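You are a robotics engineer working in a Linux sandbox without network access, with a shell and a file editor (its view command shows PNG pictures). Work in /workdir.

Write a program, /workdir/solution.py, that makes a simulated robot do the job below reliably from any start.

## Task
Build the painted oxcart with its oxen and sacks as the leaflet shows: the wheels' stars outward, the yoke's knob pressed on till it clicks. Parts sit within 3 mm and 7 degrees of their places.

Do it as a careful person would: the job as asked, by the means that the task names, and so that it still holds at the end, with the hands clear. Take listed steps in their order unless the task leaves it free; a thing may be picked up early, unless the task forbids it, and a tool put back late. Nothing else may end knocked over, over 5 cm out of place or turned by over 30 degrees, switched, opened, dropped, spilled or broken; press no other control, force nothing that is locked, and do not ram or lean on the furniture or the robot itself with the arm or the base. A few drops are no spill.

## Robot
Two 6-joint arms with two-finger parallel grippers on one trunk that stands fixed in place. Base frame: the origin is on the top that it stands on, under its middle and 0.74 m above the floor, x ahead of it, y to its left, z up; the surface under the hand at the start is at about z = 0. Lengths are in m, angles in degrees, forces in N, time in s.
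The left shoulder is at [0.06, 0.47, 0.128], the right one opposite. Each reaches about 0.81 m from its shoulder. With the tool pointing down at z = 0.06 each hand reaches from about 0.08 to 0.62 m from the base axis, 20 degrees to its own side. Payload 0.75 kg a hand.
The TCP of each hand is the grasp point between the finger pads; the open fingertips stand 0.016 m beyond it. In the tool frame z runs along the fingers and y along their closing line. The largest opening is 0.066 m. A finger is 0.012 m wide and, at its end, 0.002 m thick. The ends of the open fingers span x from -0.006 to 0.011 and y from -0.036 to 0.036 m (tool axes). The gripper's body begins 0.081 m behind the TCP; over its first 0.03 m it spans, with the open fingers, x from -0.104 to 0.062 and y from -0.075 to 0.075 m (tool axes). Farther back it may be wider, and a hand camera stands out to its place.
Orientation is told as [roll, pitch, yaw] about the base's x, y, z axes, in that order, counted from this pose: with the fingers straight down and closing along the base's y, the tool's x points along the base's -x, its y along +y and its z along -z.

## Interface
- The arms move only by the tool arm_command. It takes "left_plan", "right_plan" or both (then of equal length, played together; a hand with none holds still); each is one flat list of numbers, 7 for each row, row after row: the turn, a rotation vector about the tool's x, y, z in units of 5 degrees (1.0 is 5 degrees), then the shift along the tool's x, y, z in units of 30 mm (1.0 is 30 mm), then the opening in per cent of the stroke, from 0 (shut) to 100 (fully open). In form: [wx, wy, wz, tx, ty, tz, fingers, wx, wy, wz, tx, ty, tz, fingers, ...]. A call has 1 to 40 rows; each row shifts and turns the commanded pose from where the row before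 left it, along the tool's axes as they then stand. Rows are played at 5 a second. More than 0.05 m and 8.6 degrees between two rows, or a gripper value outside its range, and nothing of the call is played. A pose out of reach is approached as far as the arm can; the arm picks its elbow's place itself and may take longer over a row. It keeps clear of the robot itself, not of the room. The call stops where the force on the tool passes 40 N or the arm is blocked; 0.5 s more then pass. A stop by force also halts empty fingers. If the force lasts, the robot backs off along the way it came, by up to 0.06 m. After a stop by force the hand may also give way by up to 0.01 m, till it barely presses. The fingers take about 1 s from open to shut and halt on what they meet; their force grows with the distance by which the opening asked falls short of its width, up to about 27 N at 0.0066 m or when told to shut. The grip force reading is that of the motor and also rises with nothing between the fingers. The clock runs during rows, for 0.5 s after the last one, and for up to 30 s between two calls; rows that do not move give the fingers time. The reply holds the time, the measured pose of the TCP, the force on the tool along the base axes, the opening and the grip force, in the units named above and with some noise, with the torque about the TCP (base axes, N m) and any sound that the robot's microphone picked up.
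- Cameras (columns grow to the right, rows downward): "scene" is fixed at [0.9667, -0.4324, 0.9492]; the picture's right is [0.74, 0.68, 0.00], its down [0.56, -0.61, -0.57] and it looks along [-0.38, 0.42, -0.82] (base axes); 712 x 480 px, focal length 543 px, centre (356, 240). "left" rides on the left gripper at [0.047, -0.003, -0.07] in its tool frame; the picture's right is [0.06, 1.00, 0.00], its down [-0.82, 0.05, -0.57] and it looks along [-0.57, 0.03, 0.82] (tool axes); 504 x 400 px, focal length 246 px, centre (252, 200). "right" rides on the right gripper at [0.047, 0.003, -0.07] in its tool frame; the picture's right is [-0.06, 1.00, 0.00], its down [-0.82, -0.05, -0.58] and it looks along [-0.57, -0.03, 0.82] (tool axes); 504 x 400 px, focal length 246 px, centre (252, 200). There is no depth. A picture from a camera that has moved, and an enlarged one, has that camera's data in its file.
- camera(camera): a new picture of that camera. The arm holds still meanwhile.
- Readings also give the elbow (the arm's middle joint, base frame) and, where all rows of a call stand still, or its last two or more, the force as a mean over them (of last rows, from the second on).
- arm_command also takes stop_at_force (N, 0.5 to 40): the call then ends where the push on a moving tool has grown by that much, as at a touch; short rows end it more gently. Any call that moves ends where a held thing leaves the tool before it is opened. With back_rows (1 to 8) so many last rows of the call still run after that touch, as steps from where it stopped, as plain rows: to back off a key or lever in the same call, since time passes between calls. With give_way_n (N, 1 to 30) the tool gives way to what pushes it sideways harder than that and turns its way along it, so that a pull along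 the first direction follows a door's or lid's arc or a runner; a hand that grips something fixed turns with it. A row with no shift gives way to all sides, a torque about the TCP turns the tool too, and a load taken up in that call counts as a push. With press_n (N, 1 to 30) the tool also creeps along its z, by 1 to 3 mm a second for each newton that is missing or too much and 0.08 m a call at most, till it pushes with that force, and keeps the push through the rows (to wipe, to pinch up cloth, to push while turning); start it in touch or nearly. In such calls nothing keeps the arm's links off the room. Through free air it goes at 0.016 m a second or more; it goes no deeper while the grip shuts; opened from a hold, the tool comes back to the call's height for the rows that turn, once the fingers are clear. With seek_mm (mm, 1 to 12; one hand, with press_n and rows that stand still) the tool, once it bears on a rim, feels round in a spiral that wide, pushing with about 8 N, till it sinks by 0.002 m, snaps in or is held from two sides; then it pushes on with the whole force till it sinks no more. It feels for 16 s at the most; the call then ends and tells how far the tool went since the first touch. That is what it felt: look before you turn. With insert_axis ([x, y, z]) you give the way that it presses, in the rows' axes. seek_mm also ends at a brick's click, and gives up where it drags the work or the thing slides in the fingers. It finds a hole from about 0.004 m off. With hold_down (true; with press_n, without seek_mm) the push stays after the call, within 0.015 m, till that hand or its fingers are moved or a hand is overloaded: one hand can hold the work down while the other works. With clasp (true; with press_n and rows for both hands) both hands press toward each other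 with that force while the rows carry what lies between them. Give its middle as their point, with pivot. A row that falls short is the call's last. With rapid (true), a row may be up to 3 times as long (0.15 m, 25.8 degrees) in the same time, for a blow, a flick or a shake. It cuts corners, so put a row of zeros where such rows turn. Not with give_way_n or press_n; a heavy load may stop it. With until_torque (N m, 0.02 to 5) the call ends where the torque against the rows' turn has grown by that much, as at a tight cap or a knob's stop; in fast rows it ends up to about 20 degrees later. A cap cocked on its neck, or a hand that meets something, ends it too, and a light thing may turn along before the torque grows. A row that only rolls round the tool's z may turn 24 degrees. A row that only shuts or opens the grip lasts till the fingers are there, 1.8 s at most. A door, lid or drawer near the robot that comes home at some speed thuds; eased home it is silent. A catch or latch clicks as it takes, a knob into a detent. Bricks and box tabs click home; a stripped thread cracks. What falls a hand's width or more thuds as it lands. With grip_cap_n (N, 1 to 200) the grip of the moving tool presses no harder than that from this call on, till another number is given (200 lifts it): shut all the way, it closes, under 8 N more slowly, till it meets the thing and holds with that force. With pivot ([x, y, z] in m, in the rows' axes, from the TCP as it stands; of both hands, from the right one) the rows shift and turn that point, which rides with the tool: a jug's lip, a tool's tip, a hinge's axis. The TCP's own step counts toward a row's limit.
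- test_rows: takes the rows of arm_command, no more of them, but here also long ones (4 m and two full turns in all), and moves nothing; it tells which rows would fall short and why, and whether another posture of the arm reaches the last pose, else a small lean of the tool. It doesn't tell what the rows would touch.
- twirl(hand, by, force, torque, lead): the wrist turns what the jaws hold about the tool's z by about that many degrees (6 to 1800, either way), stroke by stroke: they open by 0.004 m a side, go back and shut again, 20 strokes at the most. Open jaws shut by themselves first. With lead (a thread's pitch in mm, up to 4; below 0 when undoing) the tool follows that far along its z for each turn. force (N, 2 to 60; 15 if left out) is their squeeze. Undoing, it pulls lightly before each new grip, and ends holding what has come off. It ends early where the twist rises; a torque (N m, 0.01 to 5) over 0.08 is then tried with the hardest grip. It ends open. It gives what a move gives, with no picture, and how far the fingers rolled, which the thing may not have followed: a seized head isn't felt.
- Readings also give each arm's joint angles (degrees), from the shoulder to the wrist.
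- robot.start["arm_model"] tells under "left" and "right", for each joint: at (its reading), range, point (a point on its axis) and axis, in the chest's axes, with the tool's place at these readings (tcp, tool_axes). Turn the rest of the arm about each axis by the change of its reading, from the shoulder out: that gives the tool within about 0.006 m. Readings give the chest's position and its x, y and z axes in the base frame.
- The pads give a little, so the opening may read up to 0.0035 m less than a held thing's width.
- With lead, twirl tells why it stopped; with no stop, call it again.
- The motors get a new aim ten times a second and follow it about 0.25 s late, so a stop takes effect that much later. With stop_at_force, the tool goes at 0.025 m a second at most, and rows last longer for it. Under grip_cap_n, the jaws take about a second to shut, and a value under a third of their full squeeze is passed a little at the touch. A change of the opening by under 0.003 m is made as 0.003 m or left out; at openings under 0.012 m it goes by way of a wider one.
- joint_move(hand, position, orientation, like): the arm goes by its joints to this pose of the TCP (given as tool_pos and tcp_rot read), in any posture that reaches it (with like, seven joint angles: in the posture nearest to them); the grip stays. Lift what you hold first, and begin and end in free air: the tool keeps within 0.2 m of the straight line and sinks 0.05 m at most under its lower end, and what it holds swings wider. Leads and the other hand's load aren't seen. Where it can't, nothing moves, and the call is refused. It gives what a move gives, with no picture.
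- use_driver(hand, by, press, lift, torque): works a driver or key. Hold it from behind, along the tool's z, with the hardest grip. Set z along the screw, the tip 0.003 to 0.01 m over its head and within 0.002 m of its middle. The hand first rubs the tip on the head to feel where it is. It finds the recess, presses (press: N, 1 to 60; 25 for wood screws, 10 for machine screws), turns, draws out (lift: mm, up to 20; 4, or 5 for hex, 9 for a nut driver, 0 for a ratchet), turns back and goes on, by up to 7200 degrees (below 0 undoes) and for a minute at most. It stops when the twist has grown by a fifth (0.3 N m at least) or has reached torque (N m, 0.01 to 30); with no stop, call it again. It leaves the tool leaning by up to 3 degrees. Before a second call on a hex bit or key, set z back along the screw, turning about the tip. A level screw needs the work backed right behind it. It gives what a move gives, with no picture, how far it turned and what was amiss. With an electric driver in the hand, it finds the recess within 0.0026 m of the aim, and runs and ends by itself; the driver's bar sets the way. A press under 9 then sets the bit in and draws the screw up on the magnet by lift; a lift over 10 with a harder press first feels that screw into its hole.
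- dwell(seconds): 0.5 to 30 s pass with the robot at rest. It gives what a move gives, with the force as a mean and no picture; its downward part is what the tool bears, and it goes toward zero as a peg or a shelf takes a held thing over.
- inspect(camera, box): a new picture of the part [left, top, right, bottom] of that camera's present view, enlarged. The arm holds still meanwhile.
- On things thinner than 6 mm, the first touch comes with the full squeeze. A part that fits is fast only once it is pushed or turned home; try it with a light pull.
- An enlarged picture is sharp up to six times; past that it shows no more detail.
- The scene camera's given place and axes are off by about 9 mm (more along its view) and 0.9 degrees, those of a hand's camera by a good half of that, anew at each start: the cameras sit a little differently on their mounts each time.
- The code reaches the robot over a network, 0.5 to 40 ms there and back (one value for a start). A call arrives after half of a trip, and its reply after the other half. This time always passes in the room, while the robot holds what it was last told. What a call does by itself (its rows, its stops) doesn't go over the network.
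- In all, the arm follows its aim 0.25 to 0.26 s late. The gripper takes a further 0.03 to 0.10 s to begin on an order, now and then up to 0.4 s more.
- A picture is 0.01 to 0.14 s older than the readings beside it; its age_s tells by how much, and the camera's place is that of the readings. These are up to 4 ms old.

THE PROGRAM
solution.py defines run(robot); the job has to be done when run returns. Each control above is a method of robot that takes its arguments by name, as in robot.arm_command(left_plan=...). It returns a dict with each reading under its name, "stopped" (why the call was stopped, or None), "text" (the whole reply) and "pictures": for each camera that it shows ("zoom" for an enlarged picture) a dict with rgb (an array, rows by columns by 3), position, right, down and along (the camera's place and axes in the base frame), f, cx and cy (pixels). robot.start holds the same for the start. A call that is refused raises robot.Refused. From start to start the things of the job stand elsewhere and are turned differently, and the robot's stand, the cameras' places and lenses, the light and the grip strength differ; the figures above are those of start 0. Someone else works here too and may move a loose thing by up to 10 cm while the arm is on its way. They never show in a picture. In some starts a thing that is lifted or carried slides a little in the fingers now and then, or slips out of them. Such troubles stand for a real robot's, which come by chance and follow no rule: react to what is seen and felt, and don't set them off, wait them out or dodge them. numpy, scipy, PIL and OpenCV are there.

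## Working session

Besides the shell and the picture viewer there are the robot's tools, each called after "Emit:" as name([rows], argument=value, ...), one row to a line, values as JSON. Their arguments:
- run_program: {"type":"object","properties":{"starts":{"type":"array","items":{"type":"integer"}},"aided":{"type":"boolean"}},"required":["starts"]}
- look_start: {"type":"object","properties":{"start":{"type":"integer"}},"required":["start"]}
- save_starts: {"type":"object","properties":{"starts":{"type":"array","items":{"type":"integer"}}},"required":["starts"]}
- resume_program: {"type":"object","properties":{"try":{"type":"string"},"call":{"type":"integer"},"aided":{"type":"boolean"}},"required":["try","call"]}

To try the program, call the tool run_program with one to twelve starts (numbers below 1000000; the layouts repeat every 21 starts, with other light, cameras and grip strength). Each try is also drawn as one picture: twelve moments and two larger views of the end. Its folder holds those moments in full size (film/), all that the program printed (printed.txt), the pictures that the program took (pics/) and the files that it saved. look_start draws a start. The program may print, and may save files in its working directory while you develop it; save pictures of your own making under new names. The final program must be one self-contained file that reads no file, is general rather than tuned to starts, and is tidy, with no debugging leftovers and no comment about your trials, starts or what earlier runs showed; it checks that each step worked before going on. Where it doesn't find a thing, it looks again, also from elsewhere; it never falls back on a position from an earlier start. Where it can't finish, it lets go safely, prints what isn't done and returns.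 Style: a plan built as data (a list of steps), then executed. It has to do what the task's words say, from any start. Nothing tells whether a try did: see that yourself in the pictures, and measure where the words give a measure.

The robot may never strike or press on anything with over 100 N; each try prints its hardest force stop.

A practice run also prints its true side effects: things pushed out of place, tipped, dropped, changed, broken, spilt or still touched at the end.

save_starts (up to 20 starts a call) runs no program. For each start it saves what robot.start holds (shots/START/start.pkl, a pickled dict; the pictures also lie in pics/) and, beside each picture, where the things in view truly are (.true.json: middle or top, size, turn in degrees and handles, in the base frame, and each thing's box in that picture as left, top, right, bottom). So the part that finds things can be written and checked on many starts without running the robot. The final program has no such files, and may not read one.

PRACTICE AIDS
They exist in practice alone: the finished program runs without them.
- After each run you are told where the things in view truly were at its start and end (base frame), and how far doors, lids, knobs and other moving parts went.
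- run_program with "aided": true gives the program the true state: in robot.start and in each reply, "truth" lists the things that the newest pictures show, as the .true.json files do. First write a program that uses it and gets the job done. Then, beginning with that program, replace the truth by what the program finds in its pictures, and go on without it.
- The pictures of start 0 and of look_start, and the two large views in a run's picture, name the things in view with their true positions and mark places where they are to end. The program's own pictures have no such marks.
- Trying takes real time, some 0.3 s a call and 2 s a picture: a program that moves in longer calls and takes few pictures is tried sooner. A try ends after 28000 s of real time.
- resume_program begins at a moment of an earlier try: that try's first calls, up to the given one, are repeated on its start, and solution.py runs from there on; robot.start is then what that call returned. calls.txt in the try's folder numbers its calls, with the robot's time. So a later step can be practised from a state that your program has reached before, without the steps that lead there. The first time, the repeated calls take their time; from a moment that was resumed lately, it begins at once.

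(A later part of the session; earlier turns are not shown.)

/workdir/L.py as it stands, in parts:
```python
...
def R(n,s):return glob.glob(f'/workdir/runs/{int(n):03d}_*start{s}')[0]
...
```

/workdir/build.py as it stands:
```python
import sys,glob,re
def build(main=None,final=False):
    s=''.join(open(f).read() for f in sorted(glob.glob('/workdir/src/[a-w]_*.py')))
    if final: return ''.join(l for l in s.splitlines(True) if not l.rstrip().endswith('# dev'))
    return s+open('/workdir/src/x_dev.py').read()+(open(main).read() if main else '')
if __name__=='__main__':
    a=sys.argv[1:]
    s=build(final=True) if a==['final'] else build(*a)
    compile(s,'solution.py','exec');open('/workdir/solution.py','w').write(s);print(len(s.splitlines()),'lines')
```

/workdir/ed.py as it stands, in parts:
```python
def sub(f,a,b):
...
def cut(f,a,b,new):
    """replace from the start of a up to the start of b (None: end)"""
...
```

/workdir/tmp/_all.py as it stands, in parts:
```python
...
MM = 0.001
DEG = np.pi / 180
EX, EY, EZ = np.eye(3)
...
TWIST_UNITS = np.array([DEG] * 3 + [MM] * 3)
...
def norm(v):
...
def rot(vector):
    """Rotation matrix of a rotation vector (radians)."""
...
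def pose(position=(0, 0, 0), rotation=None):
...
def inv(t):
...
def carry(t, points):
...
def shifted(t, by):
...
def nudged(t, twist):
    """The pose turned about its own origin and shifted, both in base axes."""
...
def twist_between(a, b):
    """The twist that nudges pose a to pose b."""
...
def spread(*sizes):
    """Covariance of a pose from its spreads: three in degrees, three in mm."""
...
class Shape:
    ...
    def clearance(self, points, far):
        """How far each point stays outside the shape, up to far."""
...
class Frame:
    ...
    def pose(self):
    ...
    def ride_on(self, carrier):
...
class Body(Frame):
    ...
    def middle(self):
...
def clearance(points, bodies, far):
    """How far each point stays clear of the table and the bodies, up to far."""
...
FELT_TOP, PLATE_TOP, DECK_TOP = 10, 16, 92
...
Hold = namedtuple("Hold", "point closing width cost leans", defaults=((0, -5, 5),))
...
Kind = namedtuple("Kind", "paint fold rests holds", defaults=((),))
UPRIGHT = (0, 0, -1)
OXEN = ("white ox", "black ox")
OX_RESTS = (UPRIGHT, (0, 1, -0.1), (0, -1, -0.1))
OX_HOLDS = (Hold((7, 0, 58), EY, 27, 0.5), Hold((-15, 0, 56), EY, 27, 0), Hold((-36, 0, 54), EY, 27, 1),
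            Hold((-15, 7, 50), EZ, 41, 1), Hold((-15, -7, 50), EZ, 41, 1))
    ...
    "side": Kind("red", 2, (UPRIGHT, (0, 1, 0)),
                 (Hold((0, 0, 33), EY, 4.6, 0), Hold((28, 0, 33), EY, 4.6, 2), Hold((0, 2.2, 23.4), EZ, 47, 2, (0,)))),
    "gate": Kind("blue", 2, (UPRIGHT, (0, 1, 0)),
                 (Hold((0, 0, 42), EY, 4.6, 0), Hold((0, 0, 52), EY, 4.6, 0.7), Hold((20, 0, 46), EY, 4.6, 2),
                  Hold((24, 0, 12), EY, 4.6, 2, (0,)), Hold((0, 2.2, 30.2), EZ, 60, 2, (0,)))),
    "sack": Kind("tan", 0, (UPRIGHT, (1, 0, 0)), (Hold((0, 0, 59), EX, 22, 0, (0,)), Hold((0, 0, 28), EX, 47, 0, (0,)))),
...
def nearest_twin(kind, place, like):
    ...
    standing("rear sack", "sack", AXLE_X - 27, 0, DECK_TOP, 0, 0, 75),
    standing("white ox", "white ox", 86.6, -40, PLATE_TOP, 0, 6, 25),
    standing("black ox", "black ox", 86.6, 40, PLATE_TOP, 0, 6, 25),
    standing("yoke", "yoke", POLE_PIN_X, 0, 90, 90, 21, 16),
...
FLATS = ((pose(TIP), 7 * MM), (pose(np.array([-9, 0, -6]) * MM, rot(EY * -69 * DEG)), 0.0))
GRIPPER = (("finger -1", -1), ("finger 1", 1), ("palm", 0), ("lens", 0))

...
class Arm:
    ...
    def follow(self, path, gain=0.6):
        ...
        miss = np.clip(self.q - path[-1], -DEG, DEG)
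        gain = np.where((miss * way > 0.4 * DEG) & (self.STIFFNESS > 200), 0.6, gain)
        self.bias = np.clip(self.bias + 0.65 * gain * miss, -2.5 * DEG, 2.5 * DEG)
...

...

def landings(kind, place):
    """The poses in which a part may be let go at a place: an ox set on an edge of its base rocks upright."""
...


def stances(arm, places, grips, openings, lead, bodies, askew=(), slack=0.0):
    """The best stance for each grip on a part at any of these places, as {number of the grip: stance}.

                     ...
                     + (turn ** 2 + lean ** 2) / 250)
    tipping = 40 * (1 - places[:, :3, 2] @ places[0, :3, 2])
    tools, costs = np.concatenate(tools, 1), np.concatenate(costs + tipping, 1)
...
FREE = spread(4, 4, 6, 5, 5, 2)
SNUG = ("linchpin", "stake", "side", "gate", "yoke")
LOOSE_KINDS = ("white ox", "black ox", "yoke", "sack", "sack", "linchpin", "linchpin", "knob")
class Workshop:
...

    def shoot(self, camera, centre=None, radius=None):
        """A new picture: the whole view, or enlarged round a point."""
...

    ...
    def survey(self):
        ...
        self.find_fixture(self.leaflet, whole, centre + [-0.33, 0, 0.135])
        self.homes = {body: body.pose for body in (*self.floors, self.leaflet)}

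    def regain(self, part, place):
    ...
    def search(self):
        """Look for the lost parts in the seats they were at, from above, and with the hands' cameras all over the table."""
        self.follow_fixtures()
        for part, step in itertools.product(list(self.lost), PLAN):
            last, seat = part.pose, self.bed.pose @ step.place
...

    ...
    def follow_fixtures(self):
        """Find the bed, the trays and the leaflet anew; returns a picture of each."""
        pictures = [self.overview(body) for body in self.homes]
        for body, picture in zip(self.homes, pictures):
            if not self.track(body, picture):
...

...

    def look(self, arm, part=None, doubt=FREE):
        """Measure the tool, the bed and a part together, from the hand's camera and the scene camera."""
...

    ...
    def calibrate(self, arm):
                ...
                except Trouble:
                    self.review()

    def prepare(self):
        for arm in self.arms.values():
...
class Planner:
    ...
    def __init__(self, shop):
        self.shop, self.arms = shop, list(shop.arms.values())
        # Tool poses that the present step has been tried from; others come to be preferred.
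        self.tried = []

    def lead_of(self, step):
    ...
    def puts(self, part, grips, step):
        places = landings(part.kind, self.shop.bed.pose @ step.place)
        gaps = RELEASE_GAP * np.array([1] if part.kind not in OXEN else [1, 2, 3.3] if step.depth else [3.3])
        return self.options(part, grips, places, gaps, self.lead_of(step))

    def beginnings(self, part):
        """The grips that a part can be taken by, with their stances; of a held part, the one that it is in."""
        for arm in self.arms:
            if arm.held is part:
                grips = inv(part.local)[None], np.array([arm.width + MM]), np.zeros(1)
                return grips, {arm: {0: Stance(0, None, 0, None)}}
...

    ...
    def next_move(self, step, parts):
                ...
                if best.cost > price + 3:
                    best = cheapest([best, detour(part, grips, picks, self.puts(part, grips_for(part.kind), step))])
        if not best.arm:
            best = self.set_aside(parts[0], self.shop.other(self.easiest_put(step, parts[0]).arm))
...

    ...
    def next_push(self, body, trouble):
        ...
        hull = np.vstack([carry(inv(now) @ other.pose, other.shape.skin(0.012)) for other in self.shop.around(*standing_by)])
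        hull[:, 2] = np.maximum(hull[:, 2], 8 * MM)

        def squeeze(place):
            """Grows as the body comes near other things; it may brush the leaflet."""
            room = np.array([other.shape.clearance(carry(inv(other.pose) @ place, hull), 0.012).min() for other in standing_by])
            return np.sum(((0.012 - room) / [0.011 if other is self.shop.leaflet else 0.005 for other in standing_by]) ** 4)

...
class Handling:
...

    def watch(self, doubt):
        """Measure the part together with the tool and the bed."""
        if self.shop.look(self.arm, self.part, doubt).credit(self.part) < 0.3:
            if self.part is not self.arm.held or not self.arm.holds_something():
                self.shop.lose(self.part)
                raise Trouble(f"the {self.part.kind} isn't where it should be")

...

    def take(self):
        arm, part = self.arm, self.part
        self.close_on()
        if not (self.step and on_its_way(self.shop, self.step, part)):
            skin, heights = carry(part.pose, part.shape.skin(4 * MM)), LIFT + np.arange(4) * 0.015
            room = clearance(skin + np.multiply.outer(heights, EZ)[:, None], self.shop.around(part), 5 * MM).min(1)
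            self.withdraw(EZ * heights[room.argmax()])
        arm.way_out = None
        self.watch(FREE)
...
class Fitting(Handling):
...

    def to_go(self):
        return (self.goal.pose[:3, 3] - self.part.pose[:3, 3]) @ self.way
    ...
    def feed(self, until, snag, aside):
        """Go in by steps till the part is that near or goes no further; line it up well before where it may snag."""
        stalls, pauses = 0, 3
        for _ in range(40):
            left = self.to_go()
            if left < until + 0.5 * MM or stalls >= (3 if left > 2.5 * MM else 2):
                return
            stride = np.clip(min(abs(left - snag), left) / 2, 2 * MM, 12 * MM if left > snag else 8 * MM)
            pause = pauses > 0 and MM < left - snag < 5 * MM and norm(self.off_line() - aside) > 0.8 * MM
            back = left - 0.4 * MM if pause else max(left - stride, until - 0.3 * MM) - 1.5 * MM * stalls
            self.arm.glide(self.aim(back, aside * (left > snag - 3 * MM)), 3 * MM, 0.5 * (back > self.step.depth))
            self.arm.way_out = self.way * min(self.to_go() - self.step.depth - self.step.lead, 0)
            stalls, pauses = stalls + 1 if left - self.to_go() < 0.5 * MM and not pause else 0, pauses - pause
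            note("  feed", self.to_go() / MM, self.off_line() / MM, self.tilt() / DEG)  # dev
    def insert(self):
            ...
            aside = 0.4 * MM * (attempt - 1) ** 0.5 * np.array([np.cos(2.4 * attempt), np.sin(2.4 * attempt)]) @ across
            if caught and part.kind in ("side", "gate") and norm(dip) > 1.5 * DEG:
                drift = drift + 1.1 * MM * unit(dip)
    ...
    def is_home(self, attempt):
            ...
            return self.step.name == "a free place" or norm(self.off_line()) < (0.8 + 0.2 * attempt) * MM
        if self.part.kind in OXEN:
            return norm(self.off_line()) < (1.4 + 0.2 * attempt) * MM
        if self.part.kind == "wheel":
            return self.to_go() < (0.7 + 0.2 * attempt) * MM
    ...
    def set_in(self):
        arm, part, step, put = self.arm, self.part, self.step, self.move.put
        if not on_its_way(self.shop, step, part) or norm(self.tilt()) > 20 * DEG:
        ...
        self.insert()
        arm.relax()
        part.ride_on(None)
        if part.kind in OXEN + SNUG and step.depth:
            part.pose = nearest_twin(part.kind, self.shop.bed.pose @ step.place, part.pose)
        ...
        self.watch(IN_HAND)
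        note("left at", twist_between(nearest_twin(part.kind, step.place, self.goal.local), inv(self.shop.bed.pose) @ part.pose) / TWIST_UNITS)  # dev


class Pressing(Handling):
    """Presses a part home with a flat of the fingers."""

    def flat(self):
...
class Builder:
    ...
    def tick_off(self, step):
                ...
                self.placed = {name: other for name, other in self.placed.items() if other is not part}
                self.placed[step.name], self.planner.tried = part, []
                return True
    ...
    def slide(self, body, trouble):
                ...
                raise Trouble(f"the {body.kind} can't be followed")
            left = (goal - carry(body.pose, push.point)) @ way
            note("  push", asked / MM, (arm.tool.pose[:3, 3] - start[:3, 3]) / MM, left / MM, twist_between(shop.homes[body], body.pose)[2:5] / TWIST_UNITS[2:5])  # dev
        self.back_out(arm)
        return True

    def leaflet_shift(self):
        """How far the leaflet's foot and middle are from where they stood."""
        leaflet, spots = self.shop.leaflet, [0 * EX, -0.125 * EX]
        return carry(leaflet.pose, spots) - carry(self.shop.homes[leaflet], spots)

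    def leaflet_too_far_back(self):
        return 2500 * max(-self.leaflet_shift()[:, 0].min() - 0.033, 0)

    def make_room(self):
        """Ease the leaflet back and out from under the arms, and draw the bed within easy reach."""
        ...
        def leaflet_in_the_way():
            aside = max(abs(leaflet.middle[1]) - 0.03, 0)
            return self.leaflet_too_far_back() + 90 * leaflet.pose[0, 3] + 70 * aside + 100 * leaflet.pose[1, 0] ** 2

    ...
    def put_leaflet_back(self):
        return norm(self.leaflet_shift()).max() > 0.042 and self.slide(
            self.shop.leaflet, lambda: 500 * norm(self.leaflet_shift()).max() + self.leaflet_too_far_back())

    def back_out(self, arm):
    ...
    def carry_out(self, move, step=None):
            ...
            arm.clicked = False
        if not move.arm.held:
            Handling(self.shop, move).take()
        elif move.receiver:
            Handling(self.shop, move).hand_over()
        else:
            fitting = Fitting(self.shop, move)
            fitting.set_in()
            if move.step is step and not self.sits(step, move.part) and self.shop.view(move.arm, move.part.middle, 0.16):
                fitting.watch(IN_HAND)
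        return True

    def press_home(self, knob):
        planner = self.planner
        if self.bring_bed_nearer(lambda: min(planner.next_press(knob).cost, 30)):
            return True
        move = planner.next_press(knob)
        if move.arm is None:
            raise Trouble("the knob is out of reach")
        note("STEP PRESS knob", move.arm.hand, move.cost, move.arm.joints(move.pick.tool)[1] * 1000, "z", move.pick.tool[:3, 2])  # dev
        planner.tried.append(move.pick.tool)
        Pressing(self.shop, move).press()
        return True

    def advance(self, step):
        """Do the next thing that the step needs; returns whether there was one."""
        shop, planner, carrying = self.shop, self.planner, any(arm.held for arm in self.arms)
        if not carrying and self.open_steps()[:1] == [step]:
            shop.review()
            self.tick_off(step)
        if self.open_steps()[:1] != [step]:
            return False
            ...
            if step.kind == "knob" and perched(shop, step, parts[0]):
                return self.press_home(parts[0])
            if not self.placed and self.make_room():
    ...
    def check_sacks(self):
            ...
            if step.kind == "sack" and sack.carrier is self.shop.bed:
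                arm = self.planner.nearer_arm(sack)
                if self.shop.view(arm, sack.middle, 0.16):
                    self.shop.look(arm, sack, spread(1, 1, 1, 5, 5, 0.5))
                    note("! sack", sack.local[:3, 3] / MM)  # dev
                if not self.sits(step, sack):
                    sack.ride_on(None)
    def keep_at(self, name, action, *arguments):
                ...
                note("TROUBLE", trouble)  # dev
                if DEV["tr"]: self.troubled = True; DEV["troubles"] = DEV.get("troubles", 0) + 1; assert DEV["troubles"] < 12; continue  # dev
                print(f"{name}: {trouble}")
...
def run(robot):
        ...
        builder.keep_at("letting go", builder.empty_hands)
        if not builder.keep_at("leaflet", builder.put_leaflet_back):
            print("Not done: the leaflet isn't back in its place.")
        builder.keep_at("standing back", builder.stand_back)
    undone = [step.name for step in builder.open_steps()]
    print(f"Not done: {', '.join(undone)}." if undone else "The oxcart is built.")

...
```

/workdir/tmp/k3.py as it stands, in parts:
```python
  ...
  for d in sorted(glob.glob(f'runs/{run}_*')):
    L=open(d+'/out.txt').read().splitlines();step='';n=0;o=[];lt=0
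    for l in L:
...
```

```bash
cd /workdir && for s in 39 30 32; do echo == $s; ./PU 036 $s | grep -v "push bed" | cut -c1-130; done; W=140 ./G 36 39 100 220 | grep -v "look\|catch\|spot\|conf" | head -40; cat > tmp/lf.py <<'E'
from L import *
o=[]
for s in sys.argv[2:]:
    d=R(sys.argv[1],s);fs=sorted(glob.glob(d+'/film/*.png'))
    o.append(np.hstack([cv2.resize(cv2.imread(f),(450,303),interpolation=cv2.INTER_AREA) for f in (fs[0],fs[2],fs[11])]))
cv2.imwrite('tmp/m1.png',np.vstack(o));print(fs)
E
./py tmp/lf.py 36 39 30 | cut -c1-300
```

```text
== 39
[201 212] ! push leaflet right [-14. 0. 28.] [-89.94 -3.24 0. ] 17.64 [-0 -> -48.49 203.95 8.95]
[227 237] ! push leaflet right [-14. 0. 28.] [-89.97 -2.17 0.01] 16.59 [-0 -> -48.41 203.95 9.18]
[249 256] ! push leaflet right [-14. 0. 28.] [-89.97 -2.14 0.01] 16.6 [-0. -> -48.46 204.15 9.15]
[271 275] ! push leaflet right [-14. 0. 28.] [-89.97 -2.19 0.01] 16.6 [-0. -> -48.49 204.05 8.96]
[293 294] ! push leaflet right [-14. 0. 28.] [-89.97 -2.31 0.01] 16.61 [-0 -> -48.38 204.01 9.34]
[2595 2328] ! push leaflet left [-14. 90. 28.] [-89.94 -3.38 0.03] 60.49 [- -> -43.51 194.75 20.33]
[2615 2356] ! push leaflet left [-14. 45. 28.] [-89.45 -9.97 0.04] 56.6 [-0 -> -43.37 193.06 19.58]
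[2635 2382] ! push leaflet left [-14. 45. 28.] [-89.42 -10.18 0.04] 55.77 [- -> -43.31 192.65 19.46]
[2658 2404] ! push leaflet left [-14. 45. 28.] [-89.4 -10.37 0.04] 55.65 [- -> -43.38 194.73 20.7 ]
[2676 2429] ! push leaflet left [-14. 45. 28.] [-89.42 -10.17 0.05] 56.61 [- -> -43.22 192.88 20.01]
== 30
[131 156] ! push leaflet left [-65. 212. 80.5] [ 1.28 -74.99 0. ] 33.12 [ -> -1.31 -6.11 -77.1 ]
[164 185] ! push leaflet left [-14. 0. 28.] [-25. 0.23 0. ] 29.72 [-0. -> -1.15 -30.53 -76.9 ]
[2083 1979] ! push leaflet right [ -65. -212. 80.5] [-1.09 39.99 -0.06] 124. -> 1.28 -68.05 -54.36]
[2099 1999] ! push leaflet right [-105. -212. 148.5] [-3.25 89.94 -0.13] 118. -> 0.91 -72.38 14.77]
[2125 2023] ! push leaflet left [-90. 212. 123.] [ 8.95 -31.76 0.05] 121.88 [ -> 0.21 -70.95 -19.57]
[2146 2047] ! push leaflet left [-105. 212. 148.5] [ 6.48 -24.14 0.03] 12 -> 0.16 -70.02 -44.98]
[2164 2062] ! push leaflet right [-105. -212. 148.5] [-0.99 59.99 -0.09] 120. -> -0.19 -71.75 13.51]
== 32
[118 139] ! push leaflet left [-65. 212. 80.5] [ -1.5 -89.99 -0. ] 37.47 [ -> -1.7 -12.96 -91.91]
[154 169] ! push leaflet left [-65. 212. 80.5] [ -2.63 -59.94 0. ] 31.98 [ -> -3.06 -20.59 -153.54]
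[184 191] ! push leaflet left [-14. 45. 28.] [-11.97 0.81 0. ] 29.91 [-0. -> -2.17 -30.05 -151.87]
[204 209] ! push right tray right [105. 63.4 19. ] [ 0.11 -33. -0.01] 0.7 -> -3.3 9.83 -12.85]
[233 242] ! push right tray right [105. 63.4 19. ] [ -1.36 -24.96 -0.01] 0.5 -> -5.57 8.02 -33.55]
[348 356] ! push leaflet right [ -65. -212. 80.5] [ 3.18 11.57 0. ] 40.59 -> -0.09 -38.22 -139.72]
[2198 2258] ! push leaflet right [-105. -212. 148.5] [ 6.69 89.75 0.01] 59.4 -> -3.64 -46.65 -55.75]
[201 212] ! push leaflet right [-14. 0. 28.] [-89.94 -3.24 0. ] 17.64 [-0.04 0.08 -1. ] [-0.5 0.86 0.09]
[209 223] push 10.0 [-5.95 -1.8 -2.94] 89.83 [-47.79 214.54 6.32]
[211 224] track leaflet [0.19 0.72 0.72] [-0.7 -2.22 2.68]
[211 224] push 20.0 [-16.41 -1.74 -1.84] 87.71 [-48.5 212.32 9. ]
[213 226] track leaflet [0.39 0.74 0.74] [-0.01 -8.5 -0.25]
[213 226] push 30.0 [-25.14 -2.61 -1.55] 79.2 [-48.51 203.82 8.75]
[215 227] track leaflet [0.74 0.74 0.74] [-0.01 0.25 0.07]
[215 227] push 40.0 [-28.21 -3.07 3.52] 79.45 [-48.52 204.06 8.82]
[217 229] track leaflet [0.73 0.72 0.72] [ 0.11 -0.16 0.34]
[217 229] push 50.0 [-30.86 -3.71 7.7 ] 79.3 [-48.41 203.9 9.16]
[219 231] track leaflet [0.73 0.75 0.75] [-0.11 0.06 -0.31]
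[219 231] push 60.0 [-31.99 -5.64 9.75] 79.35 [-48.52 203.96 8.85]
['/workdir/runs/036_start30/film/00_0s.png', '/workdir/runs/036_start30/film/01_50s.png', '/workdir/runs/036_start30/film/02_106s.png', '/workdir/runs/036_start30/film/03_185s.png', '/workdir/runs/036_start30/film/04_310s.png', '/workdir/runs/036_start30/film/05_482s.png', '/workdir/runs/036_start30
```

View /workdir/tmp/m1.png

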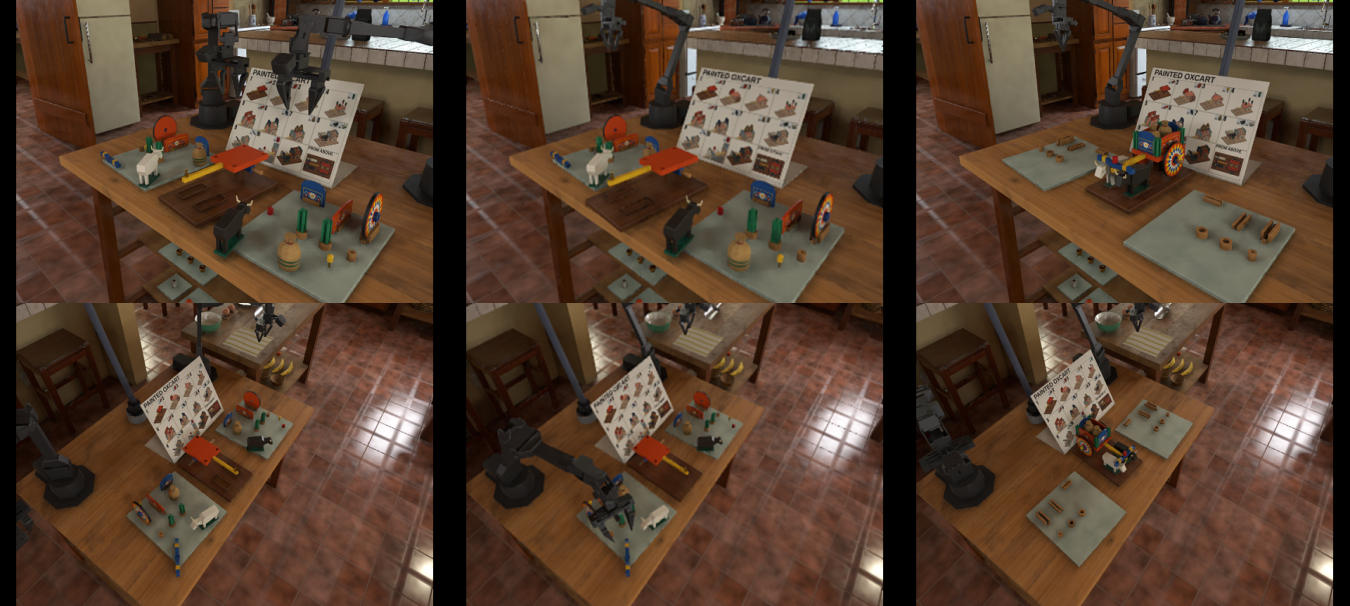

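```bash
cd /workdir && cat > tmp/lf2.py <<'E'
from L import *
import re
np.set_printoptions(precision=0)
for s in sys.argv[2:]:
    d=R(sys.argv[1],s);last=np.zeros(3);lines={int(l[1:].split()[0]):re.sub(' +',' ',l.strip())[:95] for l in open(d+'/out.txt') if 'STEP' in l or '! push' in l};prev=0;print('==',s)
    for c in sorted(int(f.split('/at')[-1][:-4]) for f in glob.glob(d+'/at*.pkl')):
        shop,b=load(f'{d}/at{c}.pkl');t=twist_between(shop.homes[shop.leaflet],shop.leaflet.pose)[2:5]/TWIST_UNITS[2:5]
        if norm(t-last)>4 and 'leaflet' not in lines.get(prev,''):print(c,t-last,'at',shop.leaflet.pose[:2,3]/MM,'bed',shop.bed.pose[:2,3]/MM,[lines[k] for k in lines if k<c][-2:])
        last=t;prev=c
E
./py tmp/lf2.py 36 30 31 32 34 33 24
```

```text
== 30
216 [ 0. -7. -0.] at [318.  27.] bed [478. -18.] ['[164 185] ! push leaflet left [-14. 0. 28.] [-25. 0.23 0. ] 29.72 [-0.05 -0.29 -0.96] [ 0.17 0.', '[187 204] ! push bed left [-6. 30. 78.] [-59.93 2.81 -0. ] 18.6 [-0.16 -0.89 -0.42] [ 0.07 0.42']
238 [ 0. -4.  0.] at [313.  27.] bed [470. -23.] ['[187 204] ! push bed left [-6. 30. 78.] [-59.93 2.81 -0. ] 18.6 [-0.16 -0.89 -0.42] [ 0.07 0.42', '[216 232] ! push bed right [ -6. -30. 78.] [-11.95 -1.12 -0. ] 13.58 [-0.11 0.65 -0.75] [-0.13 ']
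261 [-0. -5. -0.] at [309.  27.] bed [462. -28.] ['[216 232] ! push bed right [ -6. -30. 78.] [-11.95 -1.12 -0. ] 13.58 [-0.11 0.65 -0.75] [-0.13 ', '[238 259] ! push bed right [-69. -72. 57.] [-11.99 -0.5 -0. ] 11.46 [-0.02 0.09 -1. ] [-0.17 0.']
1708 [  2. -13.   4.] at [296.  31.] bed [454.  48.] ['[1604 1480] STEP PUT white ox R 6.06 z [ 0.18 0.2 -0.96] x [-0.98 0.03 -0.18]', '[1671 1537] ! push bed right [-15. -88. 10.] [ 0.59 75. 0.02] 3.34 [-0.08 0.48 -0.87] [-0.15 0.']
1884 [-1. -4. -1.] at [292.  30.] bed [454.  12.] ['[1727 1612] STEP PUT black ox L 1.42 z [ 0.38 -0.15 -0.91] x [-0.92 -0.18 -0.36]', '[1855 1725] ! push bed left [60. 88. 10.] [ 5.7 -49.67 -0.02] 6.53 [ 0.15 -0.25 -0.96] [0.87 0.']
== 31
== 32
348 [ 2. -8.  1.] at [320.  26.] bed [475.  47.] ['[289 292] ! push bed left [-15. 88. 10.] [-11.18 -58.95 -0.01] 26.59 [ 0.04 -0.08 -1. ] [-0.5 0', '[320 332] ! push bed left [-69. 72. 57.] [-49. 9.95 -0. ] 19.01 [-0.05 -0.29 -0.96] [ 0.17 0.94']
412 [-1. -5. -1.] at [312.  34.] bed [465.  35.] ['[367 378] ! push bed left [60. 88. 10.] [ -0.21 -25. -0.01] 15.24 [ 0.29 0. -0.96] [0.96 0. 0.2', '[392 409] ! push bed left [-6. 30. 78.] [-11.94 1.15 -0. ] 13.49 [-0.08 -0.48 -0.87] [ 0.15 0.8']
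1627 [-2. -7. -2.] at [304.  32.] bed [460. -16.] ['[1564 1515] STEP PUT white ox STOP yoke R 3.58 z [ 0.13 0.11 -0.98] x [-0.75 -0.63 -0.17]', '[1594 1536] ! push bed left [-15. 88. 10.] [ -1.83 -49.97 0.05] 4.49 [-0.24 -0.42 -0.87] [ 0.44']
== 34
304 [-1. -4. -1.] at [271.  25.] bed [433.   8.] ['[252 269] ! push bed left [-81. -72. 57.] [-47.55 15.45 -0. ] 13.48 [-0.16 -0.89 -0.42] [ 0.98 ', '[276 294] ! push bed left [-15. -88. 10.] [ -6.73 -49.54 -0.01] 7.04 [ 0.04 -0.08 -1. ] [ 0.87 ']
392 [-1. -4. -1.] at [268.  72.] bed [424.   7.] ['[325 347] ! push leaflet right [-105. -212. 148.5] [ 1.24 24.97 0. ] 33.98 [-0.24 0.42 -0.87] [', '[345 362] ! push bed left [110. 0. 94.] [-11.81 2.13 -0. ] 4.73 [-0.15 -0.25 -0.96] [ 0.48 0.83']
== 33
== 24
```

```bash
cd /workdir && cat ed.py && cat > tmp/ed1.py <<'E'
import sys;sys.path.insert(0,'/workdir')
from ed import *
# --- oxen
sub('c','''OX_HOLDS = (Hold((7, 0, 58), EY, 27, 0.5), Hold((-15, 0, 56), EY, 27, 0), Hold((-36, 0, 54), EY, 27, 1),''',
 '''OX_HOLDS = (Hold((7, 0, 58), EY, 27, 0.5, (0,)), Hold((-15, 0, 56), EY, 27, 0, (0,)), Hold((-36, 0, 54), EY, 27, 1, (0,)),''')
sub('c','''(Hold((0, 0, 33), EY, 4.6, 0), Hold((28, 0, 33), EY, 4.6, 2), Hold((0, 2.2, 23.4), EZ, 47, 2, (0,)))),''',
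 '''(Hold((0, 0, 33), EY, 4.6, 0, SLIGHT), Hold((28, 0, 33), EY, 4.6, 2, SLIGHT),
                  Hold((0, 2.2, 23.4), EZ, 47, 2, (0,)))),''')
sub('c','''(Hold((0, 0, 42), EY, 4.6, 0), Hold((0, 0, 52), EY, 4.6, 0.7), Hold((20, 0, 46), EY, 4.6, 2),
                  Hold((24, 0, 12), EY, 4.6, 2, (0,)), Hold((0, 2.2, 30.2), EZ, 60, 2, (0,)))),''',
 '''(Hold((0, 0, 42), EY, 4.6, 0, SLIGHT), Hold((0, 0, 52), EY, 4.6, 0.7, SLIGHT),
                  Hold((20, 0, 46), EY, 4.6, 2, SLIGHT), Hold((24, 0, 12), EY, 4.6, 2, (0,)),
                  Hold((0, 2.2, 30.2), EZ, 60, 2, (0,)))),''')
sub('c','UPRIGHT = (0, 0, -1)\n','UPRIGHT, SLIGHT = (0, 0, -1), (0, -3.5, 3.5)\n')
sub('c','86.6, -40, PLATE_TOP, 0, 6, 25','86.6, -40, PLATE_TOP + 0.7, 0, 5.5, 25')
sub('c','86.6, 40, PLATE_TOP, 0, 6, 25','86.6, 40, PLATE_TOP + 0.7, 0, 5.5, 25')
cut('g','def landings(','def stances(','''def landings(kind, place, outer_side=0):
    """The poses in which a part may be let go at a place: an ox set on an edge of its base rocks upright.

    Into a pocket, which has an outer side, an ox goes with a corner of that side first, and well clear of the rim.
    """
    if kind not in OXEN:
        return twins(kind, place)
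    rolls = -outer_side * np.array([9, 11.5, 14]) if outer_side else (0, -5, 5, -9, 9, -14, 14)
    poses = []
    for roll, pitch in itertools.product(rolls, (3.5, -3.5) if outer_side else (0,)):
        toward = np.sign([pitch, -roll, 0])
        corner, clear = (toward * [41, 14, 0] - 16 * EX) * MM, toward * [3, 3.7, 0] * MM * abs(outer_side)
        poses.append(pose(corner - clear, rot(EY * pitch * DEG) @ rot(EX * roll * DEG)) @ pose(-corner))
    return place @ np.array(poses)


''')
sub('g','tipping = 40 * (1 - places[:, :3, 2] @ places[0, :3, 2])','tipping = 40 * (places[:, 2, 2].max() - places[:, 2, 2])')
sub('i','''        places = landings(part.kind, self.shop.bed.pose @ step.place)
''','''        places = landings(part.kind, self.shop.bed.pose @ step.place, np.sign(step.place[1, 3] * step.depth))
''')
# detours get dearer
sub('i','''        # Tool poses that the present step has been tried from; others come to be preferred.
        self.tried = []
''','''        # Tool poses that the present step has been tried from, and its detours; other ways come to be preferred.
        self.tried, self.detours = [], 0
''')
sub('i','''                    best = cheapest([best, detour(part, grips, picks, self.puts(part, grips_for(part.kind), step))])
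''','''                    move = detour(part, grips, picks, self.puts(part, grips_for(part.kind), step))
                    best = cheapest([best, move._replace(cost=move.cost + self.detours)])
''')
sub('k','self.placed[step.name], self.planner.tried = part, []','self.placed[step.name], self.planner.tried, self.planner.detours = part, [], 0')
# --- lifting out of racks
sub('j','''    def take(self):
        arm, part = self.arm, self.part
        self.close_on()
        if not (self.step and on_its_way(self.shop, self.step, part)):
            skin, heights = carry(part.pose, part.shape.skin(4 * MM)), LIFT + np.arange(4) * 0.015
            room = clearance(skin + np.multiply.outer(heights, EZ)[:, None], self.shop.around(part), 5 * MM).min(1)
            self.withdraw(EZ * heights[room.argmax()])
''','''    def lift(self):
        """Lift the part clear. If it jams in its rack and the tray comes along, set both down again."""
        shop, arm, part, start = self.shop, self.arm, self.part, self.arm.tool.pose
        skin, heights = carry(part.pose, part.shape.skin(4 * MM)), LIFT + np.arange(4) * 0.015
        room = clearance(skin + np.multiply.outer(heights, EZ)[:, None], shop.around(part), 5 * MM).min(1)
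        foot = skin[skin[:, 2].argmin()]
        trays = {tray: shop.seen_at(tray, foot) for tray in shop.floors[1:] if part.kind in RACKED and floor_height(foot, [tray])}
        for height in (0.007, 0.014, 0.023, heights[room.argmax()]):
            arm.glide(shifted(start, EZ * height), 5 * MM)
            note("  lift", (arm.tool.pose - start)[:3, 3] / MM, [round(norm(shop.seen_at(tray, foot) - was) / MM, 1) for tray, was in trays.items()])  # dev
            if any(norm(shop.seen_at(tray, foot) - was) > 5 * MM for tray, was in trays.items()):
                arm.settle(start)
                self.let_go(self.move.pick)
                raise Trouble(f"the {part.kind} jams in its rack")

    def let_go(self, stance):
        arm = self.arm
        arm.relax()
        self.part.ride_on(None)
        arm.held, arm.way_out = None, stance.way_out * STAND_OFF
        arm.grip(stance.opening)
        self.withdraw(arm.way_out)
        arm.way_out = None

    def take(self):
        arm, part = self.arm, self.part
        self.close_on()
        if not (self.step and on_its_way(self.shop, self.step, part)):
            self.lift()
''')
sub('h','SNUG = (','PANELS = ("side", "gate")\nRACKED = ("wheel", "stake", *PANELS)\nSNUG = (')
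sub('h','SNUG = ("linchpin", "stake", "side", "gate", "yoke")','SNUG = ("linchpin", "stake", "yoke", *PANELS)')
sub('h','''    def look(self, arm, part=None''','''    def seen_at(self, tray, point):
        """Where a new picture shows this point of a tray, which may have been tipped."""
        trial = Body(tray.kind, tray.pose)
        fit([(self.overview(tray), trial)], {trial: spread(2, 2, 1, 2, 2, 6)}, self.in_sight(tray), (12, 8, 5, 3, 1.5))
        return carry(trial.pose @ inv(tray.pose), point)

    def look(self, arm, part=None''')
# --- feeding
cut('j','        stalls, pauses = 0, 3\n','            self.arm.way_out = self.way * min(','''        stalls, pauses = 0, 3
        for _ in range(50):
            left, bearing = self.to_go(), self.way[2] > -0.9 or self.arm.force[2] > 6.5
            if left < until + 0.5 * MM or stalls >= (2 if left < 2.5 * MM else 3 if bearing else 5):
                return
            stride = np.clip(min(abs(left - snag), left) / 2, 2 * MM, 12 * MM if left > snag else 8 * MM)
            pause = pauses > 0 and MM < left - snag < 5 * MM and norm(self.off_line() - aside) > 0.8 * MM
            back = left - 0.4 * MM if pause else max(left - stride, until - 0.3 * MM) - 1.5 * MM * min(stalls, 2)
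            gain = 0.5 if back > self.step.depth else LIFTING_JOINTS * 0.4 * (stalls > 1 and not bearing)
            self.arm.glide(self.aim(back, aside * (left > snag - 3 * MM)), 3 * MM, gain)
''')
sub('f','GRIPPER = (','LIFTING_JOINTS = np.array([False, True, True, False, False, False])\nGRIPPER = (')
sub('f','& (self.STIFFNESS > 200)','& LIFTING_JOINTS')
sub('j','''            if caught and part.kind in ("side", "gate") and''','''            if caught and part.kind in PANELS and''')
sub('j','''        if self.part.kind in OXEN:
            return norm(self.off_line()) < (1.4 + 0.2 * attempt) * MM
''','')
cut('j','''        arm.relax()
        part.ride_on(None)
        if part.kind in OXEN + SNUG''','        note("left at"','''        self.let_go(self.move.put)
        if part.kind in OXEN + SNUG and step.depth:
            part.pose = nearest_twin(part.kind, self.shop.bed.pose @ step.place, part.pose)
        self.watch(IN_HAND)
''')
sub('j','arm, part, step, put = self.arm, self.part, self.step, self.move.put','arm, part, step = self.arm, self.part, self.step')
sub('j','''

class Pressing(Handling):''','''
    def wedges_stakes(self):
        """Whether the panel has slipped out of a groove and forces its stakes apart."""
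        shop, part = self.shop, self.part
        pictures = [shop.shoot(self.arm.hand), shop.shoot("scene", part.middle, part.shape.radius + 0.012)]
        stakes = sorted((body for body in shop.things if body.kind == "stake"), key=lambda body: norm(body.middle - part.middle))[:2]
        trials = [Body("stake", stake.pose) for stake in stakes]
        for stake, trial in zip(stakes, trials):
            fit(shop.sights(pictures, [trial]), {trial: spread(4, 4, 1, 0.7, 0.7, 2)}, shop.in_sight(stake), (4, 2.5, 1.5))
        upright, seen = (norm(carry(a.pose, 0.05 * EZ) - carry(b.pose, 0.05 * EZ)) for a, b in (stakes, trials))
        if seen - upright > 2 * MM: note("! spread", (seen - upright) / MM)  # dev
        return seen - upright > 3.3 * MM

    def take_out(self):
        self.move = self.move._replace(pick=self.move.put._replace(tool=self.part.pose @ self.move.grip))
        self.close_on()
        self.withdraw(-self.way * (self.step.depth + self.step.lead))
        self.arm.way_out = None
        self.watch(FREE)


class Stabling(Fitting):
    """Sets a held ox in its tight, shallow pocket."""

    def insert(self):
        """Let the lowest corner of the base in, then slide it into the pocket's corner."""
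        entry, depth, no_offset = self.goal.local, self.step.depth, np.zeros(3)
        toward = np.sign(entry[:3, 2]) * [1, 1, 0]
        for turn, wider in ((0, 0), (0, 1.5), (1.5, 1), (-1.5, 1)):
            start = self.goal.local = nudged(entry, np.r_[EZ * turn * DEG, -toward * wider * MM])
            self.feed(depth + 7 * MM, depth, no_offset)
            self.watch(IN_HAND)
            self.feed(2.2 * MM, depth, no_offset)
            for slide in (2, 4, 5.5 + wider):
                self.goal.local = shifted(start, toward * slide * MM)
                self.arm.glide(self.aim(2.2 * MM), 3 * MM, 0)
                note("  slide", self.to_go() / MM, self.off_line() / MM, self.tilt() / DEG, self.arm.force)  # dev
            self.feed(0.5 * MM, depth, no_offset)
            self.watch(IN_HAND)
            lowest = carry(inv(self.shop.bed.pose @ self.step.place) @ self.part.pose, self.part.shape.points)[:, 2].min()
            note("try", turn, lowest / MM, self.off_line() / MM, self.tilt() / DEG, "in hand", twist_between(inv(self.move.grip), self.part.local) / TWIST_UNITS, toward)  # dev
            if lowest < 3.3 * MM:
                return
            self.withdraw(EZ * 0.012)
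        raise Trouble(f"the {self.part.kind} doesn't go in")


class Pressing(Handling):''')
sub('j','''    def to_go(self):''','''    def watch(self, doubt):
        super().watch(doubt)
        if self.arm.held and room_for(self.aim(0)[None], self.arm.width, self.shop.around(self.part))[0] < -3.5 * MM:
            raise Trouble(f"the {self.part.kind} has shifted in the fingers, which would be in the way")

    def to_go(self):''')
cut('k','''        for arm in self.arms:
            arm.clicked = False
''','    def press_home','''        if not move.arm.held:
            for arm in self.arms:
                arm.clicked &= move.part.kind != "knob"
            Handling(self.shop, move).take()
            return True
        self.planner.detours += move.step is not step
        if move.receiver:
            Handling(self.shop, move).hand_over()
        elif move.step is step:
            self.set_in(move)
        else:
            Fitting(self.shop, move).set_in()
        return True

    def set_in(self, move):
        fitting = (Stabling if move.part.kind in OXEN else Fitting)(self.shop, move)
        fitting.set_in()
        if move.part.kind in PANELS and len(self.planner.tried) < 9 and fitting.wedges_stakes():
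            fitting.take_out()
        elif not self.sits(move.step, move.part):
            self.measure(move.part, IN_HAND)

    def measure(self, part, doubt):
        """Have a good look at a part on the bed."""
        top, near = carry(part.pose, EZ * part.shape.points[:, 2].max()), self.planner.nearer_arm(part)
        for distance, arm in itertools.product((0.15, 0.22), (near, self.shop.other(near))):
            if self.shop.view(arm, top, distance):
                return Handling(self.shop, Move(0, arm, part)).watch(doubt)

''')
sub('k','''        Pressing(self.shop, move).press()
''','''        try:
            Pressing(self.shop, move).press()
        finally:
            if move.arm.clicked:
                knob.pose = self.shop.bed.pose @ step.place
''')
sub('k','def press_home(self, knob):','def press_home(self, knob, step):')
sub('k','self.press_home(parts[0])','self.press_home(parts[0], step)')
cut('k','''                arm = self.planner.nearer_arm(sack)
''','''                if not self.sits(step, sack):''','''                self.measure(sack, spread(1, 1, 1, 5, 5, 0.5))
                note("! sack", sack.local[:3, 3] / MM)  # dev
''')
# --- pushes, leaflet
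sub('k','''            left = (goal - carry(body.pose, push.point)) @ way
''','''            before, left = left, (goal - carry(body.pose, push.point)) @ way
''')
sub('k','''        self.back_out(arm)
        return True

    def leaflet_shift''','''            if asked > 0.025 and before - left < MM and arm.force @ way < -18:
                note("! blocked")  # dev
                self.pushes[body, len(self.placed)] += 2
                break
        self.back_out(arm)
        return True

    def leaflet_shift''')
sub('k','''        return norm(self.leaflet_shift()).max() > 0.042 and self.slide(
            self.shop.leaflet, lambda: 500 * norm(self.leaflet_shift()).max() + self.leaflet_too_far_back())
''','''        shop = self.shop
        return norm(shop.leaflet_shift()).max() > 0.044 and self.slide(shop.leaflet, lambda: 1000 * norm(shop.leaflet_shift()).max())
''')
cut('k','    def leaflet_shift(self):','    def make_room','')
sub('k','''            aside = max(abs(leaflet.middle[1]) - 0.03, 0)
            return self.leaflet_too_far_back() + 90''','''            aside, too_far = max(abs(leaflet.middle[1]) - 0.03, 0), max(-self.shop.leaflet_shift()[:, 0].min() - 0.033, 0)
            return 2500 * too_far + 90''')
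sub('h','''    def shoot(self''','''    def leaflet_shift(self):
        """How far the leaflet's foot and middle are from where they stood."""
        spots = [0 * EX, -0.125 * EX]
        return carry(self.leaflet.pose, spots) - carry(self.homes[self.leaflet], spots)

    def shoot(self''')
sub('k','''        if not builder.keep_at("leaflet", builder.put_leaflet_back):
            print("Not done: the leaflet isn't back in its place.")
        builder.keep_at("standing back", builder.stand_back)
''','''        builder.keep_at("leaflet", builder.put_leaflet_back)
        builder.keep_at("standing back", builder.stand_back)
        if norm(builder.shop.leaflet_shift()).max() > 0.05:
            print("Not done: the leaflet isn't back in its place.")
''')
sub('i','''            """Grows as the body comes near other things; it may brush the leaflet."""''','''            """Grows as the body comes near other things."""''')
sub('i','[0.011 if other is self.shop.leaflet else 0.005 for other','[leeway if other is self.shop.leaflet else 0.005 for other')
sub('i','''        hull[:, 2] = np.maximum(hull[:, 2], 8 * MM)
''','''        hull[:, 2] = np.maximum(hull[:, 2], 8 * MM)
        # The leaflet may be brushed as long as it hasn't gone far back.
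        leeway = 0.011 if self.shop.leaflet_shift()[:, 0].min() > -0.035 else 0.007
''')
sub('h','''        self.homes = {body: body.pose for body in (*self.floors, self.leaflet)}
''','''        self.follow_fixtures()
''')
sub('h','''        pictures = [self.overview(body) for body in self.homes]
        for body, picture in zip(self.homes, pictures):''','''        fixtures = (*self.floors, self.leaflet)
        pictures = [self.overview(body) for body in fixtures]
        for body, picture in zip(fixtures, pictures):''')
sub('h','''        self.review()
        self.lost += ''','''        self.review()
        self.homes = {body: body.pose for body in (*self.floors, self.leaflet)}
        self.lost += ''')
sub('k','DEV["troubles"] < 12','DEV["troubles"] < 18')
E
python3 tmp/ed1.py && cat tmp/t3.py
```

```text
def sub(f,a,b):
    f='/workdir/src/'+[x for x in __import__('os').listdir('/workdir/src') if x.startswith(f+'_')][0]
    s=open(f).read(); assert s.count(a)==1,(f,a,s.count(a)); open(f,'w').write(s.replace(a,b))
def cut(f,a,b,new):
    """replace from the start of a up to the start of b (None: end)"""
    f='/workdir/src/'+[x for x in __import__('os').listdir('/workdir/src') if x.startswith(f+'_')][0]
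    s=open(f).read(); assert s.count(a)==1,(f,a,s.count(a)); i=s.index(a); j=s.index(b,i+len(a)) if b else len(s); open(f,'w').write(s[:i]+new+s[j:])
from L import *
class B(Builder):
    def __init__(s,shop):
        s.shop=shop;s.planner=Planner(shop);s.arms=s.planner.arms;s.o=''
        shop.leaflet=[b for b in shop.things if b.kind=='leaflet'][0]
        shop.homes={b:b.pose for b in (*shop.floors,shop.leaflet)};s.placed={}
    def slide(s,body,trouble):
        p=s.planner.next_push(body,trouble)
        if p:body.pose=slid(body,p.point,p.by);s.o+=f' {body.kind.split()[-1][0]}({p.by[0]/MM:.0f},{p.by[1]/MM:.0f})'
        return bool(p)
def sim(shop,steps=PLAN):
    b=B(shop);P=b.planner
    for a in P.arms:a.way_out=None
    for s in steps:
        for k in range(14):
            parts=P.parts_for(PLAN[[t.name for t in PLAN].index(s.name):])
            if not any(a.held for a in P.arms) and parts[0].kind==s.kind:
                if s is PLAN[0] and b.make_room():continue
                c=P.easiest_put(s,parts[0]).cost;at=shop.bed.pose
                if c>12 and (m:=P.clear_lane()).arm and m.step:m.part.pose=shop.bed.pose@m.step.place;b.o+=' clear';continue
                if b.bring_bed_nearer(lambda:P.easiest_put(s,parts[0]).cost):b.o+=f'{s.kind[:3]}{c:.0f}@{at[0,3]*100:.0f},{at[1,3]*100:.0f},{yaw_of(at)/DEG:.0f}';continue
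            m=P.next_move(s,parts)
            if m.arm is None:
                b.o+=f' [{s.name}:X]';shop.things.append(Body(s.kind,s.place,shop.bed))
                for a in P.arms:
                    if a.held:a.held=None;b.o+='held'
                shop.things.remove(parts[0])
                break
            if m.receiver and m.arm.held:b.o+=f' H{m.cost:.0f}';m.arm.held=None;m=m.receiver
            if not m.arm.held:m.arm.held=m.part;m.part.carrier=m.arm.tool;m.part.local=inv(m.grip);m.arm.width=m.width-MM;c0=m.pick.cost;continue
            m.arm.held=m.part.carrier=None;m.part.pose=shop.bed.pose@m.step.place
            if m.step is not s or m.cost+c0>6:b.o+=f" {m.part.kind[:3]}{m.arm.hand[0].upper()}{c0:.0f}+{m.put.cost:.0f}"+('' if m.step is s else '>')
            if m.step is s:m.part.ride_on(shop.bed);b.placed[s.name]=m.part;break
        else:b.o+=' LOOP'
    if steps is PLAN:
        while b.put_leaflet_back():pass
        b.o+=f' lf{norm(b.leaflet_shift()).max()/MM:.0f}'
    return b.o
if __name__=='__main__':
  for f in sys.argv[1:]:
    t=time.time();print(f,sim(load(f'tmp/lay{f}.pkl')[0]),round(time.time()-t),flush=True)
```

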